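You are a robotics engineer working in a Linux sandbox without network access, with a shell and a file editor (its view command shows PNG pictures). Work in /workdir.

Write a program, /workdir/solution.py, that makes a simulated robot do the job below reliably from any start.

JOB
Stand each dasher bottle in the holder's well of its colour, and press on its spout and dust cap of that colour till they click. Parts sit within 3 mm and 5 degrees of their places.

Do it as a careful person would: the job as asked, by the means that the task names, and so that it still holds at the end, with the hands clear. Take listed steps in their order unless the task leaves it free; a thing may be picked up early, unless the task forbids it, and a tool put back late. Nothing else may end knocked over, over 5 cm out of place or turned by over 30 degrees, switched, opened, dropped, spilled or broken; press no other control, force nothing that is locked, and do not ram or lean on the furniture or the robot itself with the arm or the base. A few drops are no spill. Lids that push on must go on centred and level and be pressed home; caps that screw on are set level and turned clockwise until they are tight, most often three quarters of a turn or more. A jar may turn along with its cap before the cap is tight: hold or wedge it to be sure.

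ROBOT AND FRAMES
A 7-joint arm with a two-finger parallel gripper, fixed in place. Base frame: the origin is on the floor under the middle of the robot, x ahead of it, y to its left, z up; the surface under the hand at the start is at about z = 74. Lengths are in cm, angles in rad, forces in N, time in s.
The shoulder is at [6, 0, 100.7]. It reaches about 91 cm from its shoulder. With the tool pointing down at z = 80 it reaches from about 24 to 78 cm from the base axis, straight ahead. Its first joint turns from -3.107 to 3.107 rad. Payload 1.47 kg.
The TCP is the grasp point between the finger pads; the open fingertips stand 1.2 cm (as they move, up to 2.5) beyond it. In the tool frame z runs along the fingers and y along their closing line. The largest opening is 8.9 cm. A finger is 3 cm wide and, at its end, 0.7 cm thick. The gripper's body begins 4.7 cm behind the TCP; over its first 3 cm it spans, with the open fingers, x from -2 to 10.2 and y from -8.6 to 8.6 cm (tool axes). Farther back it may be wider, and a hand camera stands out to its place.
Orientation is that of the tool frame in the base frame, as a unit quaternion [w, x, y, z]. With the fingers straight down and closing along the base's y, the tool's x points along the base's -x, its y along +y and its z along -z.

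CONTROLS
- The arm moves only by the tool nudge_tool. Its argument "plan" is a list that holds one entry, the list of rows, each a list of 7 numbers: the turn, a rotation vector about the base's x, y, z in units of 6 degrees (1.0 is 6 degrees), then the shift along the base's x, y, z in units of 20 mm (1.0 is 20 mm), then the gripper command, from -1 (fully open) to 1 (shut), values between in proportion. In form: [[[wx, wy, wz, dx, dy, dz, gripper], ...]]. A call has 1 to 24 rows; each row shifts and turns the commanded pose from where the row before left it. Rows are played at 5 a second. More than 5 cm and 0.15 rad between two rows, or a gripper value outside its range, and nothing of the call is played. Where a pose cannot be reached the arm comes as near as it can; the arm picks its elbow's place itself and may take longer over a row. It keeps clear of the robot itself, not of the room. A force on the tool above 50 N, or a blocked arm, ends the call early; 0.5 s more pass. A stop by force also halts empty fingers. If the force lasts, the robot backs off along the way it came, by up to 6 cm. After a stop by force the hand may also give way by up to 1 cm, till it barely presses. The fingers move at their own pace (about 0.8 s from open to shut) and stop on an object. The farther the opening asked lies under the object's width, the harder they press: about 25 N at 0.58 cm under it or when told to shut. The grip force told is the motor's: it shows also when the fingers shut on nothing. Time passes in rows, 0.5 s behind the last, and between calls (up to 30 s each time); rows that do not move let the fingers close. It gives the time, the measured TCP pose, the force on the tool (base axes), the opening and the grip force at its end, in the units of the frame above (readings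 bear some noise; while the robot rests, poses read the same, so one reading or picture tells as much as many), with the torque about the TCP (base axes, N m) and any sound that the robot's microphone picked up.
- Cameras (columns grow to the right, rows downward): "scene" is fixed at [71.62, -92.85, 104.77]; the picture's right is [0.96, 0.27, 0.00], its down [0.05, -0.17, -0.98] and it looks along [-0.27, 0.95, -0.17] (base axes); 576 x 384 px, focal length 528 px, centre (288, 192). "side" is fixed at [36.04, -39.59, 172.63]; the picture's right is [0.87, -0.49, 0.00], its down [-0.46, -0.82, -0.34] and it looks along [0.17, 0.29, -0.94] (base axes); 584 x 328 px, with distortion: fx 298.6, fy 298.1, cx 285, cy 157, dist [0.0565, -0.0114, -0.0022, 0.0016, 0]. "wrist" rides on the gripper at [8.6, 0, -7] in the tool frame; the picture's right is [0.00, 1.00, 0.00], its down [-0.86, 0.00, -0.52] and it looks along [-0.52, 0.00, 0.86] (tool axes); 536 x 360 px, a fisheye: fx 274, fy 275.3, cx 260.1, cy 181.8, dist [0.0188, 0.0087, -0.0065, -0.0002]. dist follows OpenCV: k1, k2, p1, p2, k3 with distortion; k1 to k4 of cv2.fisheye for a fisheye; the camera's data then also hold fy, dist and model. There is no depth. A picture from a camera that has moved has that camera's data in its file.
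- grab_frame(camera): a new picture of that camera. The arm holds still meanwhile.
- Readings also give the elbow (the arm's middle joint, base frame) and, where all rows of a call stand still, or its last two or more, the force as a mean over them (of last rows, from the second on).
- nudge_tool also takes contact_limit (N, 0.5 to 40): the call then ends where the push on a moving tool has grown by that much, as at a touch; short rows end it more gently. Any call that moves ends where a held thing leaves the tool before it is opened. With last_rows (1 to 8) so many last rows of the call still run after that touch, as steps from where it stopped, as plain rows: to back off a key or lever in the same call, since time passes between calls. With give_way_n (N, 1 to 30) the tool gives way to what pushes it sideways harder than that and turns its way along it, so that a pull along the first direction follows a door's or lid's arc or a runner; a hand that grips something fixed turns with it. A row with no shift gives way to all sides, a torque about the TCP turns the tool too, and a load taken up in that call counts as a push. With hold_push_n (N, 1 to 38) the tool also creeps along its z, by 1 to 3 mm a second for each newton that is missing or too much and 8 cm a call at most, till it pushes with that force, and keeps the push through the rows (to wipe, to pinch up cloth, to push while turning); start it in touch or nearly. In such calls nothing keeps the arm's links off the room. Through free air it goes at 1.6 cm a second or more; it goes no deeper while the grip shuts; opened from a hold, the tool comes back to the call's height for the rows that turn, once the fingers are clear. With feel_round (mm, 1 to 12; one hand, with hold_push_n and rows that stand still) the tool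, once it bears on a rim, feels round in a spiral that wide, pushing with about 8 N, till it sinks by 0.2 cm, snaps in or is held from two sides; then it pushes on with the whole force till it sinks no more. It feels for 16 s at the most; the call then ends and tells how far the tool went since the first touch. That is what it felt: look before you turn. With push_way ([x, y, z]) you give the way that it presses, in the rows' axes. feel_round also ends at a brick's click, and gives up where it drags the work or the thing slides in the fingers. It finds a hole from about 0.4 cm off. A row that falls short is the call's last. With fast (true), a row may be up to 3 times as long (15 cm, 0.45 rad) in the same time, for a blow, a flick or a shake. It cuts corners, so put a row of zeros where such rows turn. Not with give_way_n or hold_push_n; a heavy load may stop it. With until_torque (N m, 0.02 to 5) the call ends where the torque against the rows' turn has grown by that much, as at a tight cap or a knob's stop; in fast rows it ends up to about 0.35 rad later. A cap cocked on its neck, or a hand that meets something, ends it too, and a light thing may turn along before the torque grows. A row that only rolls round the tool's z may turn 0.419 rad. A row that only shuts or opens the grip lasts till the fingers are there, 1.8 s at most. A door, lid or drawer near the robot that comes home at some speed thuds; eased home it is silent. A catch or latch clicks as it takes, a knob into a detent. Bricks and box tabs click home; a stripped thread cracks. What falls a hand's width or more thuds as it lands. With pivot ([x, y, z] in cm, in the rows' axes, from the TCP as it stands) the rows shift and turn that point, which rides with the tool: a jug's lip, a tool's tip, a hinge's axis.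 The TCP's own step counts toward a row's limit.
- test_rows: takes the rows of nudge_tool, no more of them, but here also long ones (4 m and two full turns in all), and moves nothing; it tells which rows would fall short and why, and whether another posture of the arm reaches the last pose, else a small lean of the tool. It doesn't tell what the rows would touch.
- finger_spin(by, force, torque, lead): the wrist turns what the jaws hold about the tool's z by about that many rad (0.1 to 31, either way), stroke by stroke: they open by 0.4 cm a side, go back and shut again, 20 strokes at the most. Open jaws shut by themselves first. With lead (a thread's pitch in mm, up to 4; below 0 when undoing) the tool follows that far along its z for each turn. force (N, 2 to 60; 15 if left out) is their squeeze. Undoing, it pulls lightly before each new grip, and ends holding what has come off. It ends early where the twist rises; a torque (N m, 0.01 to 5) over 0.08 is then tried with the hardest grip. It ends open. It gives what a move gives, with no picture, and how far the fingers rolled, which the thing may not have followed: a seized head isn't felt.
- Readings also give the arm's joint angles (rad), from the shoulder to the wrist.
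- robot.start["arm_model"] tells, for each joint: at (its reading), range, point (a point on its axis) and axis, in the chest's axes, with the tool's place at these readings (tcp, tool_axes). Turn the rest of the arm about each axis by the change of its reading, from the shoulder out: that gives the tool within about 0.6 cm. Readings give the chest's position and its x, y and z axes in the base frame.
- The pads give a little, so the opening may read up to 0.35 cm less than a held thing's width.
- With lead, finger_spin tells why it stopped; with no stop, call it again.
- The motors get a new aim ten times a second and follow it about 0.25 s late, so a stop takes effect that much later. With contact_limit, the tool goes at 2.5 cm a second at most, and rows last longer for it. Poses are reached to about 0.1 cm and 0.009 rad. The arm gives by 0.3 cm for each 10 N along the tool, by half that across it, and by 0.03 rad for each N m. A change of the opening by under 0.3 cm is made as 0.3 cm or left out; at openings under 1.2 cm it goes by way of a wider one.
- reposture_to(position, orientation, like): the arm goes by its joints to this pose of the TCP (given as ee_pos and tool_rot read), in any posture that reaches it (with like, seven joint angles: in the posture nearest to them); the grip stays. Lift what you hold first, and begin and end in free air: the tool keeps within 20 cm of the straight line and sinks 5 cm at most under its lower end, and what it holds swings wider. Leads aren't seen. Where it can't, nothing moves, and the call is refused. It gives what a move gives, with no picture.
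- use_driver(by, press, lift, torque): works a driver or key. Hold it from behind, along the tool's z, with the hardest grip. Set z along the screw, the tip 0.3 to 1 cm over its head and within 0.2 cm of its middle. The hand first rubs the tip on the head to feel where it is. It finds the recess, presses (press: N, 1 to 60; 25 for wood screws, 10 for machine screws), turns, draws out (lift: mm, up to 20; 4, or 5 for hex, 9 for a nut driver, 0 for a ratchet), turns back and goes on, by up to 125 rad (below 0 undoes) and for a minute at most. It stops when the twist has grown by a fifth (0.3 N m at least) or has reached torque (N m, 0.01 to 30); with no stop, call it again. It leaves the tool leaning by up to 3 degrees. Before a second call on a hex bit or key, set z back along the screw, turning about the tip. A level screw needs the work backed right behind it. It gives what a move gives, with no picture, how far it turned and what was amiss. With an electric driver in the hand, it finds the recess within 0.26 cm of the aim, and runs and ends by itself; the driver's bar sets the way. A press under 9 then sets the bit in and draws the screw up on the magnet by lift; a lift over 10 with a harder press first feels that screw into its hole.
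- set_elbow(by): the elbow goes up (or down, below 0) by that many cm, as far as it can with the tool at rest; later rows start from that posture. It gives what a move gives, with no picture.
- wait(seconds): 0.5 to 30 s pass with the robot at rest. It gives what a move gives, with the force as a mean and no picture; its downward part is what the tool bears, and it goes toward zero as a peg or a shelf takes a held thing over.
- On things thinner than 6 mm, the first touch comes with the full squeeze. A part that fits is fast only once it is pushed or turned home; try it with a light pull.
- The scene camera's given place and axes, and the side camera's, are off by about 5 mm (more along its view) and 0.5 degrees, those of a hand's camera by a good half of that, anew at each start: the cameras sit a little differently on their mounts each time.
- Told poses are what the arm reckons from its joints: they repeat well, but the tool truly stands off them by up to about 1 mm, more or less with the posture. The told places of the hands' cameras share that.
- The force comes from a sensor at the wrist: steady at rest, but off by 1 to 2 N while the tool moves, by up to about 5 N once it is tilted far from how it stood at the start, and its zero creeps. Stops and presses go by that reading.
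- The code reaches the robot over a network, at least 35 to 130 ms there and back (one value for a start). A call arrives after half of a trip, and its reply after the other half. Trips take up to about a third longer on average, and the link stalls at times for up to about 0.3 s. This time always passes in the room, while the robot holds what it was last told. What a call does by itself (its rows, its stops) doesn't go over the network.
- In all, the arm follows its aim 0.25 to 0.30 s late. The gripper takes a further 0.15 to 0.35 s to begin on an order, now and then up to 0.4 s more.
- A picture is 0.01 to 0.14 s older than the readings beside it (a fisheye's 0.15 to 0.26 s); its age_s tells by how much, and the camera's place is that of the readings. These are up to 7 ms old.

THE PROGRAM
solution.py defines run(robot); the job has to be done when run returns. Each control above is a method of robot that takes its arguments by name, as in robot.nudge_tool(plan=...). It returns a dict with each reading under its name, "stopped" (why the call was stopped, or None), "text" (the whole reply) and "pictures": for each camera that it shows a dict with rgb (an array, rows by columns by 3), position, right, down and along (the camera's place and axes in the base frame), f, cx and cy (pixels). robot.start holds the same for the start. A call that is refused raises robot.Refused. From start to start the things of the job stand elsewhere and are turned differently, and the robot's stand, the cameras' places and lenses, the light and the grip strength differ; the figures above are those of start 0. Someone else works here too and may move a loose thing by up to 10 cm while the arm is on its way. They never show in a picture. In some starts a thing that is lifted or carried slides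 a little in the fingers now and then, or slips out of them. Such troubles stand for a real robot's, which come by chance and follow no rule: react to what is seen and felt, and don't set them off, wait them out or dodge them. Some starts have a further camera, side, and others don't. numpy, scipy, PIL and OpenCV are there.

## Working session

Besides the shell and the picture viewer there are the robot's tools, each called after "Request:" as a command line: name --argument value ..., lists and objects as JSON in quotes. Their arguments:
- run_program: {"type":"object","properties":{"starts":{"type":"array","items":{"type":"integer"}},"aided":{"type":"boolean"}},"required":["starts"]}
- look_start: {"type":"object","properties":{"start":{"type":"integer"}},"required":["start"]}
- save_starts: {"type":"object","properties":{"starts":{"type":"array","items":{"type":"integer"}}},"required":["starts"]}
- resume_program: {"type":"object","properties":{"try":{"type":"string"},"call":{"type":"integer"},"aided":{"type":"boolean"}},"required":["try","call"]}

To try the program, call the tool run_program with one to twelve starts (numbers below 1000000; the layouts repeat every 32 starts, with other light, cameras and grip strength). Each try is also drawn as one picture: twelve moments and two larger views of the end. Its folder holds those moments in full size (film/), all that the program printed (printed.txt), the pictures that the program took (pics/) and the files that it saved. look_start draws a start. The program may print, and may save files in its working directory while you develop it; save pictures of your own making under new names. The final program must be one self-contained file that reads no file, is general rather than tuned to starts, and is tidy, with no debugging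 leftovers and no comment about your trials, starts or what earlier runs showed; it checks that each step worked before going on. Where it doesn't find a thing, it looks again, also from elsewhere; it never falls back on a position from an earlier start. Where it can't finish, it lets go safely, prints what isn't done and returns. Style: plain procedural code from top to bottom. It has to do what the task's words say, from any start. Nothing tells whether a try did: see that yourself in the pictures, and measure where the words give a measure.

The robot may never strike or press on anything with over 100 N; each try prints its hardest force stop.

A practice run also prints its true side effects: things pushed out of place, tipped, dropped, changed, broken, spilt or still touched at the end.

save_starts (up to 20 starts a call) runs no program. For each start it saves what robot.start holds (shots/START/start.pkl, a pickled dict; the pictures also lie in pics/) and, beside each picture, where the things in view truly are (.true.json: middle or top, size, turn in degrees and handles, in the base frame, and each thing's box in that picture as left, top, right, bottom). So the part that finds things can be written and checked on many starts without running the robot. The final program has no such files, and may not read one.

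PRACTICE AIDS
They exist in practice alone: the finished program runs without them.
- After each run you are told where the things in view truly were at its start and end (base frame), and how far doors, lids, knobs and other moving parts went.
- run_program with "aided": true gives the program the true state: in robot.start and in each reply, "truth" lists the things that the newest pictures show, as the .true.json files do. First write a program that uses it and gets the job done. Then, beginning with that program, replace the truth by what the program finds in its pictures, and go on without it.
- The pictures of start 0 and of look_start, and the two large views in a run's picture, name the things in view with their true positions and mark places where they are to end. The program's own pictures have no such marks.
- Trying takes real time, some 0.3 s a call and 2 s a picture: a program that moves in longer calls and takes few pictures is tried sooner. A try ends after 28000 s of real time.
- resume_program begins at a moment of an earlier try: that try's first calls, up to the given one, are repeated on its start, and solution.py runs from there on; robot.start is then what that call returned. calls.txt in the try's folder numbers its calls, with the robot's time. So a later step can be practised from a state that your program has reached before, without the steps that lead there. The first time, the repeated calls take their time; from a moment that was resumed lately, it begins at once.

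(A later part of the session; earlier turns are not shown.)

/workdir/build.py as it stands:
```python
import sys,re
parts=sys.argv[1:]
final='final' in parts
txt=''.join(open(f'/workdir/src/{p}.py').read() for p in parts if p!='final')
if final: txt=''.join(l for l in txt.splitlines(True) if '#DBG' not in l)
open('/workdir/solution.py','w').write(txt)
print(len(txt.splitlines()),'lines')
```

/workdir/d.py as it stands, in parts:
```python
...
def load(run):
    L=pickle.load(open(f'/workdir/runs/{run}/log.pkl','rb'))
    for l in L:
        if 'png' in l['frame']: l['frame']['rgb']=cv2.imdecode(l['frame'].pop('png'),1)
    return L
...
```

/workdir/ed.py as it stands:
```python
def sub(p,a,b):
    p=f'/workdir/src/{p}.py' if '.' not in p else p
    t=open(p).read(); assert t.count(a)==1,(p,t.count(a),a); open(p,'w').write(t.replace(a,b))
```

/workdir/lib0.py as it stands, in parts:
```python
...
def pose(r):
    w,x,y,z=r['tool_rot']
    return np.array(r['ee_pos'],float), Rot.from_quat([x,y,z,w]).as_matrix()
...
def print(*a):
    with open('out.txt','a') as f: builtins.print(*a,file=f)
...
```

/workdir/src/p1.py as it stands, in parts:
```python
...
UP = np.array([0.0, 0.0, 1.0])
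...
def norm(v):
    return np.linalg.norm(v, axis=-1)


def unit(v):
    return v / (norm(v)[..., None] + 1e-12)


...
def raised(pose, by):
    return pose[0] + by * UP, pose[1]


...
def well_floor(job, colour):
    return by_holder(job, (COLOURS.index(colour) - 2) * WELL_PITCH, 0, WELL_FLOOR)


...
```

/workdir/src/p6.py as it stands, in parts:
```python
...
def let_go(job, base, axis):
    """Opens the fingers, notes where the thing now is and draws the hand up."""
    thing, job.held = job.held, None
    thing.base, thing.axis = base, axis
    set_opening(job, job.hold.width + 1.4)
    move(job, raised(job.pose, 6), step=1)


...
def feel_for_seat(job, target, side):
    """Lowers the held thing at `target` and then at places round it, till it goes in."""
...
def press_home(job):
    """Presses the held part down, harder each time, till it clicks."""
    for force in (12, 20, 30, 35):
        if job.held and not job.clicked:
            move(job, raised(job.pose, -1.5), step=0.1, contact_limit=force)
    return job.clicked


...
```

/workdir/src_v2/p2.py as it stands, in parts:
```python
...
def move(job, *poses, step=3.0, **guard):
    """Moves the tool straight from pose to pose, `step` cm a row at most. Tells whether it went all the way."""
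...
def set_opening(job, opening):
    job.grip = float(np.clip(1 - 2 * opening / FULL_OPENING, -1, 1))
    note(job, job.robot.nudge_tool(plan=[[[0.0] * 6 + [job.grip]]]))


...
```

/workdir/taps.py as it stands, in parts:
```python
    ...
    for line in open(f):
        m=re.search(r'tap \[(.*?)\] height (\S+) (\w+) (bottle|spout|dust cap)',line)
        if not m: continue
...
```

```bash
cd /workdir && cp -r src src_v3 && python3 - <<'E'
from ed import sub
# taps
sub('p1','''DIRECT_COST = 4.5
''','''DIRECT_COST = 4.5
# Offsets from the aim at which to feel for a seat, along the pads and across them. Each is tried to both sides.
TAPS = [(0.38, 0), (0.19, 0.33), (0.19, -0.33), (0.19, 0.11), (0.19, -0.11), (0, 0.22),
        (0.76, 0), (0.57, 0.33), (0.57, -0.33), (0, 0.66), (1.14, 0)]
''')
sub('p6','''    offsets = sorted(((a + b % 2 / 2) * 0.38 * side + b * 0.33 * across for a, b in product(range(-3, 4), repeat=2)),
                     key=lambda offset: norm(offset) + 0.7 * abs(offset @ across))
    for offset in offsets[:17]:
''','''    for offset in [0 * side] + [sign * (a * side + b * across) for a, b in TAPS for sign in (1, -1)]:
''')
# A
sub('p6','''            if feel_for_seat(job, target, side) and (thing.kind == "bottle" or press_home(job)) and job.held:
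                off = (job.pose[0] + job.pose[1] @ job.hold.base - well_floor(job, thing.colour)) * [1, 1, 0]
                let_go(job, np.append(well_floor(job, thing.colour)[:2], target[2]) + min(norm(off), 0.2) * unit(off), UP)
                thing.home = True
''','''            entered = feel_for_seat(job, target, side)
            if entered and thing.kind != "bottle":
                press_home(job)
            thing.home = entered if thing.kind == "bottle" else job.clicked
            if thing.home:
                off = (job.pose[0] + job.pose[1] @ job.hold.base - well_floor(job, thing.colour)) * [1, 1, 0]
                thing.base, thing.axis = np.append(well_floor(job, thing.colour)[:2], target[2]) + min(norm(off), 0.2) * unit(off), UP
                let_go(job)
''')
sub('p6','''            move(job, raised(job.pose, -1.5), step=0.1, contact_limit=force)
    return job.clicked
''','''            move(job, raised(job.pose, -1.5), step=0.1, contact_limit=force)
''')
sub('p6','''def let_go(job, base, axis):
    """Opens the fingers, notes where the thing now is and draws the hand up."""
    thing, job.held = job.held, None
    thing.base, thing.axis = base, axis
    set_opening(job, job.hold.width + 1.4)
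''','''def let_go(job):
    """Opens the fingers and draws the hand up."""
    job.held = None
    set_opening(job, job.hold.width + 1.1)
''')
sub('p6','''            let_go(job, spot.base, spot.axis)
''','''            job.held.base, job.held.axis = spot.base, spot.axis
            let_go(job)
''')
sub('p6','let_go(job, None, None)','let_go(job)')
# C
sub('p4','fits[0].match + 0.1 else','fits[0].match + 0.03 else')
# E
sub('p1','''GOES_ON =''','''TOP_PLAY = {"spout": 1.0, "dust cap": 1.7}
GOES_ON =''')
sub('p4','norm((spot - top.base)[:2]) > 1:','norm((spot - top.base)[:2]) > TOP_PLAY[top.kind]:')
E
grep -h " TOP " runs/01[78]*/out.txt | awk '{print $4, $5, $6,$7,$8,$9,$10}' | sed 's/dust cap/cap/' | awk '{print $1, int($4*5)/5}' | sort | uniq -c
```

```text
     75 cap 0
     37 cap 0.2
      7 cap 0.4
      1 cap 0.6
      1 cap 0.8
      1 cap 1.2
      1 cap 1.4
      1 cap 2
      2 cap 2.2
      1 cap 2.6
      2 cap 2.8
     16 spout 0
     18 spout 0.2
      5 spout 0.4
      1 spout 1
      1 spout 1.2
      1 spout 1.4
      2 spout 1.6
      1 spout 2
```

```bash
cd /workdir && export OMP_NUM_THREADS=1 && cat > c10.py <<'E'
import pickle,glob,numpy as np,sys
np.set_printoptions(precision=2,suppress=True,linewidth=200)
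C=["red", "yellow", "green", "blue", "purple"]
for f in sorted(glob.glob(f'runs/{sys.argv[1]}*/log.pkl')):
    L=pickle.load(open(f,'rb')); T={t['name']:t for t in L[-1]['truth']}
    if f.endswith('32/log.pkl'): print([ (k,v) for k,v in T.items() if 'holder' in k or 'red d' in k])
    H=[v for k,v in T.items() if 'holder' in k][0]; place=L[-1]['state']['place']
    d=np.array([np.cos(place[3]),np.sin(place[3])])
    print(f[5:16],np.array(H['centre'][:2])-place[:2],np.array([np.linalg.norm(np.array(T[c+' dasher bottle']['centre'][:2])-H['centre'][:2]-(i-2)*6.8*d) for i,c in enumerate(C)]),[T[c+' dasher bottle']['tilt'] for c in C])
E
python3 c10.py 018 | cut -c1-900
```

```text
[('red dasher bottle', {'name': 'red dasher bottle', 'centre': [43.7, 8.6, 80.2], 'size': [4.4, 4.4, 10.5], 'yaw': 162.0, 'tilt': 0, 'foot_top_z': [75.0, 85.5]}), ('red dust cap', {'name': 'red dust cap', 'centre': [43.7, 8.6, 88.6], 'size': [1.9, 1.9, 3.6], 'yaw': 30.0, 'tilt': 0, 'foot_top_z': [86.8, 90.4]})]Traceback (most recent call last):
  File "/workdir/c10.py", line 7, in <module>
    H=[v for k,v in T.items() if 'holder' in k][0]; place=L[-1]['state']['place']
      ~~~~~~~~~~~~~~~~~~~~~~~~~~~~~~~~~~~~~~~~~^^^
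IndexError: list index out of range
```

```bash
cd /workdir && export OMP_NUM_THREADS=1 && python3 - <<'E'
import pickle
L=pickle.load(open('runs/018_start32/log.pkl','rb'))
print([t for t in L[-1]['truth'] if not any(k in t['name'] for k in ('bottle','spout','cap'))])
E
ls runs/018_start32; cat start0/pics/*.true.json 2>/dev/null | head -c 600; ls shots | head -30
```

```text
[]
calls.txt
film
film.png
log.pkl
out.txt
pics
printed.txt
solution.py
0
1
10
11
12
13
14
15
16
17
18
19
2
3
4
5
6
7
8
9
```

```bash
cd /workdir && export OMP_NUM_THREADS=1 && cat > c10.py <<'E'
import pickle,glob,numpy as np,sys
np.set_printoptions(precision=2,suppress=True,linewidth=200)
C=["red", "yellow", "green", "blue", "purple"]
for f in sorted(glob.glob(f'runs/{sys.argv[1]}*/log.pkl')):
    L=pickle.load(open(f,'rb')); T={t['name']:t for t in L[-1]['truth']}
    place=L[-1]['state']['place']
    d=np.array([np.cos(place[3]),np.sin(place[3])])
    E=np.array([np.array(T[c+' dasher bottle']['centre'][:2])-place[:2]-(i-2)*6.8*d for i,c in enumerate(C)])
    print(f[5:16],np.linalg.norm(E,axis=1),'mean',E.mean(0),[T[c+' dasher bottle']['tilt'] for c in C])
E
python3 c10.py 018 | cut -c1-900; python3 c10.py 017
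```

```text
018_start32 [0.08 0.09 0.07 0.05 0.18] mean [-0.01 -0.03] [0, 0, 0, 0, 0]
018_start33 [0.05 0.09 0.07 0.1  0.03] mean [ 0.01 -0.01] [0, 0, 0, 0, 0]
018_start35 [0.2  0.24 0.24 0.12 0.12] mean [-0.1  -0.12] [0, 0, 0, 0, 0]
018_start36 [0.13 0.04 0.11 0.11 0.13] mean [-0.03 -0.01] [0, 0, 0, 0, 0]
018_start42 [0.04 0.14 0.07 0.18 0.06] mean [-0.01  0.07] [0, 0, 0, 0, 0]
018_start44 [0.14 0.07 0.1  0.05 0.13] mean [0.04 0.01] [0, 0, 0, 0, 0]
018_start46 [0.17 0.17 0.29 0.27 0.26] mean [ 0.19 -0.11] [0, 0, 0, 0, 0]
018_start50 [0.13 0.15 0.24 0.14 0.07] mean [0.12 0.01] [0, 0, 0, 0, 0]
017_start17 [0.04 0.12 0.22 0.2  0.09] mean [-0.1   0.02] [0, 0, 0, 0, 0]
017_start19 [0.3  0.26 0.33 0.25 0.29] mean [-0.24 -0.15] [0, 0, 0, 0, 0]
017_start2/ [0.12 0.1  0.1  0.13 0.1 ] mean [-0.04 -0.01] [0, 0, 0, 0, 0]
017_start5/ [0.29 0.2  0.24 0.13 0.17] mean [ 0.09 -0.18] [0, 0, 0, 0, 0]
017_start6/ [0.05 0.16 0.14 0.14 0.14] mean [ 0.05 -0.08] [0, 0, 0, 0, 0]
017_start8/ [0.15 0.27 0.16 0.26 0.17] mean [-0.18 -0.02] [0, 0, 0, 0, 0]
```

```bash
cd /workdir && ls shots/0 shots/0/pics; python3 -c "
import json
d=json.load(open('shots/0/pics/000_scene.true.json')) if True else 0
print(str(d)[:1500])
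"; ls runs/018_start46/film | head -20; cat runs/018_start46/printed.txt
```

```text
shots/0:
pics
start.pkl

shots/0/pics:
000_scene.json
000_scene.png
000_scene.true.json
000_side.json
000_side.png
000_side.true.json
000_wrist.json
000_wrist.png
000_wrist.true.json
{'time_s': 0.0, 'things': [{'name': 'red dasher bottle', 'centre': [57.0, 20.8, 79.2], 'size': [4.4, 4.4, 10.5], 'yaw': 177.0, 'tilt': 0, 'foot_top_z': [74.0, 84.5], 'box': [358, 191, 379, 241]}, {'name': 'yellow dasher bottle', 'centre': [35.8, 5.4, 79.2], 'size': [4.4, 4.4, 10.5], 'yaw': 53.0, 'tilt': 0, 'foot_top_z': [74.0, 84.5], 'box': [243, 199, 265, 253]}, {'name': 'green dasher bottle', 'centre': [54.1, 10.1, 79.2], 'size': [4.4, 4.4, 10.5], 'yaw': -30.0, 'tilt': 0, 'foot_top_z': [74.0, 84.5], 'box': [336, 199, 358, 249]}, {'name': 'blue dasher bottle', 'centre': [62.9, 15.6, 79.2], 'size': [4.4, 4.4, 10.5], 'yaw': -136.0, 'tilt': 0, 'foot_top_z': [74.0, 84.5], 'box': [382, 197, 404, 250]}, {'name': 'purple dasher bottle', 'centre': [69.9, -1.0, 79.2], 'size': [4.4, 4.4, 10.5], 'yaw': -55.0, 'tilt': 0, 'foot_top_z': [74.0, 84.5], 'box': [411, 215, 439, 278]}, {'name': 'red spout', 'centre': [54.5, -22.1, 75.3], 'size': [2.6, 2.6, 6.1], 'yaw': -137.0, 'tilt': 91, 'foot_top_z': [73.7, 76.8], 'box': [298, 294, 328, 314]}, {'name': 'red dust cap', 'centre': [51.5, -26.7, 74.8], 'size': [1.9, 1.9, 3.6], 'yaw': 88.0, 'tilt': 94, 'foot_top_z': [73.8, 75.9], 'box': [272, 306, 291, 326]}, {'name': 'yellow spout', 'centre': [81.7, -5.7, 75.3], 'size': [2.6, 2.6, 6.1], 'yaw': -121.0, 'tilt': 91, 'foot_top_z': [73.4, 77.2], 'box': [479, 275, 519, 293]}, {'name': 'yellow dust cap', 'centre': [31.5, -1.1, 74.8], 'size': [1.9, 1.9, 3.6], 'yaw': 70.0, 'tilt': 94, 'foot_top_z': [73.8,
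00_0s.png
01_39s.png
02_94s.png
03_125s.png
04_195s.png
05_275s.png
06_384s.png
07_530s.png
08_728s.png
09_853s.png
10_997s.png
11_1145s.png
Not done: yellow dust cap
```

View /workdir/runs/018_start46/film.png

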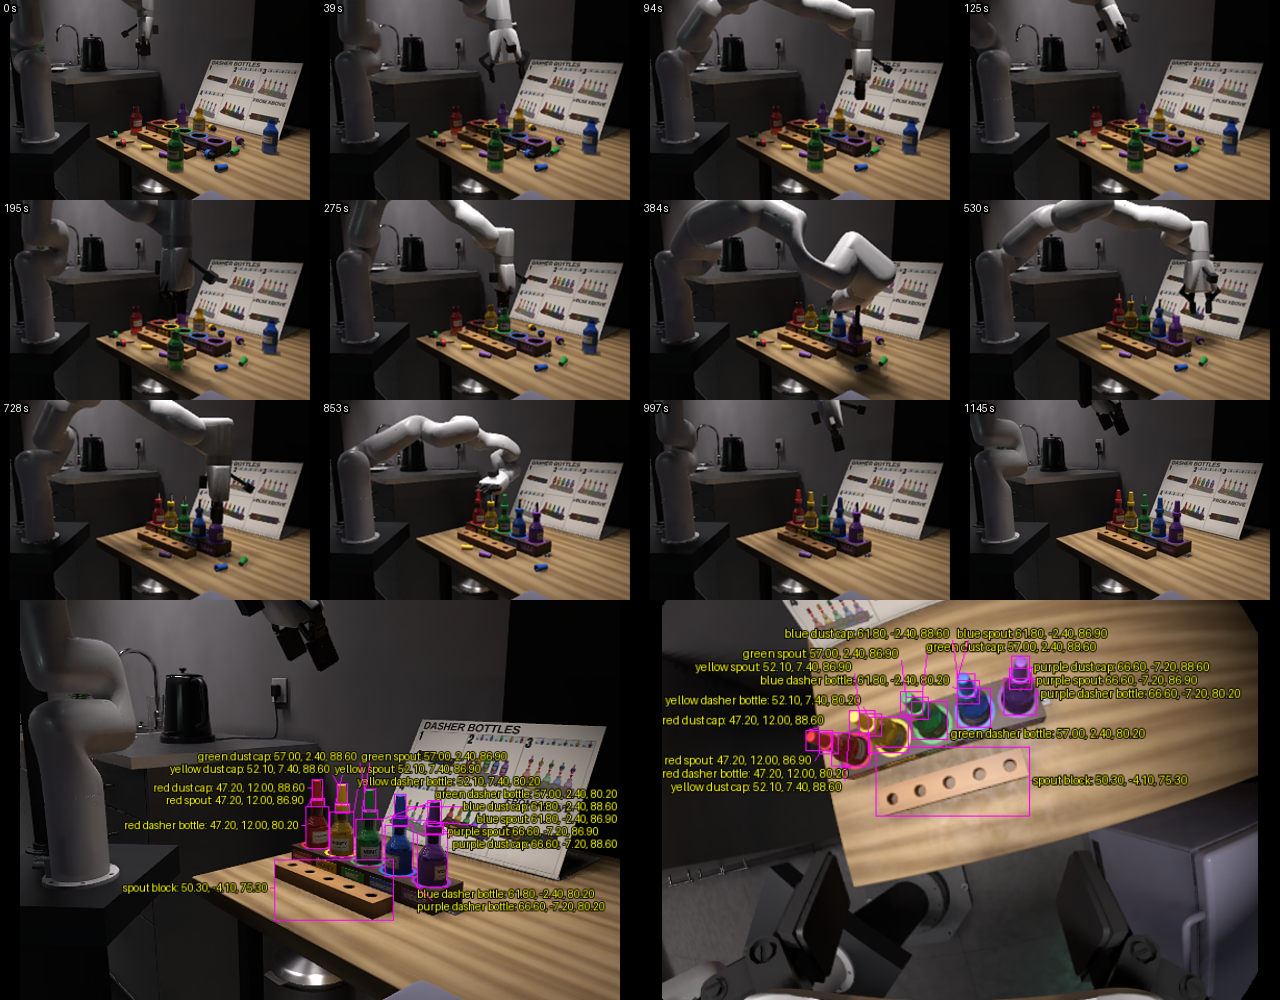

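```bash
cd /workdir && export OMP_NUM_THREADS=1 && python3 build.py p1 p2 p3 p4 p5 p6 dev && timeout 500 python3 sim.py 5 2>&1 | tail -5 | cut -c1-200
```

```text
1349 lines
 5 79 ['yellow bottle', 'green bottle', 'blue bottle', 'purple bottle', 'red spout', 'yellow spout', 'green spout', 'blue spout', 'purple spout', 'red dust cap', 'yellow dust cap', 'green dust cap', '
```

```bash
cd /workdir && export OMP_NUM_THREADS=1 && cat sim.py | head -80
```

```text
"""offline kinematic simulation of planner + motion on true layouts"""
from d import *
import json, copy
from scipy.spatial.transform import Rotation
s=module('p1','p2','p3','p4','p5','p6')
norm,unit,UP=s.norm,s.unit,s.UP
VERB=False
def show_way(w):
    if w is None: return '---'
    return f"{w.hold.label} w={w.hold.width} open={w.opening:.1f} cost={w.cost:.1f}" + (f" SHIFT to {w.spot.base} cost {w.spot.cost:.1f}" if w.spot else '')
s.show_way=show_way; s.compare=lambda *a:None
def dbg(*a,level=1):
    if VERB>level: print('  ',*a)
    if level==0 and a[0]!='PLAN': EV.append(' '.join(map(str,a))[:80])
    if a[0]=='route' and level==0: pass
    if a[0]=='PLAN' and ('SHIFT' in a[3] or a[3]=='---'): EV.append(f"{a[1][0]}{a[2][0]}:{a[3].split(' w=')[0]}|{a[3].split('cost=')[-1][:3]}")
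    if a[0]=='route' and level: HT.append(a[2][1].max())
s.dbg=dbg
class Fake:
    class Refused(Exception): pass
    def __init__(f,job):
        f.job=job; f.pose=(np.array([41.7,0,114.]),s.tool_frame(0.,0.)); f.q=s.posture(f.pose); f.w=8.88; f.rows=0; f.worst=9
    def reply(f,stopped=None,**k):
        return dict(ee_pos=f.pose[0].copy(),tool_rot=np.roll(Rotation.from_matrix(f.pose[1]).as_quat(),1),opening=f.w,stopped=stopped,heard=None,**{'joint angles':f.q},**k)
    def nudge_tool(f,plan,contact_limit=None):
        job=f.job
        for r in plan[0]:
            f.rows+=1
            p=(f.pose[0]+2*np.array(r[3:6]),s.rot_about(np.radians(6)*np.array(r[:3]))@f.pose[1])
            q=s.posture(p,f.q)
            if q is None or s.unlikeness(q,f.q)>1: EV.append('OUT OF REACH'); VERB and print('   OOR',f.q,'->',q,p[0]); return f.reply(**{'out of reach':1})
            f.pose,f.q=p,q
            f.w=(1-r[6])/2*8.88
            if r[6]>0.99: f.w=f.width
            if contact_limit and job.held and f.stop is not None and p[0][2]<f.stop: return f.reply('contact')
            pts=p[0]+s.hand_points(round(f.w,2))[0]@p[1].T
            oth=[t for t in s.located(job) if t is not f.cur and not (t.home and t.colour==f.cur.colour)]
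            g=min(s.distance(job,pts,oth).min(),pts[:,2].min()-74)
            if g<0: EV.append(f'HIT {g:.1f}'); VERB and print('   HIT',g,p[0],s.hand_points(round(f.w,2))[0][s.distance(job,pts,oth).argmin()],[(t.colour,t.kind) for t in oth if s.thing_distance(t,pts).min()<0],[n for n,b in job.fittings.items() if s.box_distance(b,pts).min()<0])
        return f.reply()
    def reposture_to(f,position,orientation,like):
        f.pose=(np.array(position),Rotation.from_quat(np.roll(orientation,-1)).as_matrix()); f.q=np.array(like); return f.reply()
    def wait(f,seconds): return f.reply()
def patch():
    s.take_picture=lambda job:'pic'
    s.refit=lambda job,t,pic:SimpleNamespace(kind=t.kind,base=t.base,axis=t.axis,match=0.7)
    s.seems_gone=lambda *a:False
    s.survey=lambda job,pics=():EV.append('SURVEY')
    s.feel_for_seat=lambda job,target,side: s.move(job,s.pose_for(job.hold,target,UP,side))
    s.press_home=lambda job:True
    take=s.take; sd=s.set_down; ins=s.inspect
    def take2(job,t,way): job.robot.width=way.hold.width; job.robot.stop=None; return take(job,t,way)
    def sd2(job,spot): job.robot.stop=s.pose_for(job.hold,spot.base,spot.axis,spot.side)[0][2]; sd(job,spot); job.robot.stop=None
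    def ins2(job,t): job.robot.cur=t; return ins(job,t)
    s.take,s.set_down,s.inspect=take2,sd2,ins2
patch()
def simulate(job):
    global EV,HT
    EV=[];HT=[]; job.robot=Fake(job); job.clicked=False; job.grip=-1.; job.floor=86.5; job.just_surveyed=True; job.held=None
    s.note(job,job.robot.reply()); job.aim=job.pose; n=0; t0=time.time()
    while t:=s.next_thing(job):
        n+=1
        if not s.handle(job,t): s.survey(job)
    return dict(n=n,left=[t.colour+' '+t.kind for t in job.things if not t.home],ev=EV,top=np.round([np.mean(HT),max(HT)]),rows=job.robot.rows,t=round(time.time()-t0))
if __name__=='__main__':
    a=sys.argv[1:]
    if a[0]=='-v': VERB=int(a[1]); a=a[2:]
    for i in map(int,a):
        job,T=pickle.load(open(f'/tmp/job{i}.pkl','rb'))
        print(f'{i:2d}',*simulate(job).values(),flush=True)
```

```bash
cd /workdir && export OMP_NUM_THREADS=1 && python3 -c "
from ed import sub
sub('sim.py','s.press_home=lambda job:True','s.press_home=lambda job:setattr(job,\"clicked\",True)')" && timeout 500 python3 sim.py 5 2>&1 | tail -5 | cut -c1-200
```

```text
 5 19 [] ['rs:slant 105|0.5', 'rd:site 1.8 turn 90 lean 42 across -1.05|1.9', 'bd:slant 105|0.3', 'pd:slant -105|0.3'] [92. 97.] 1269 34
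```

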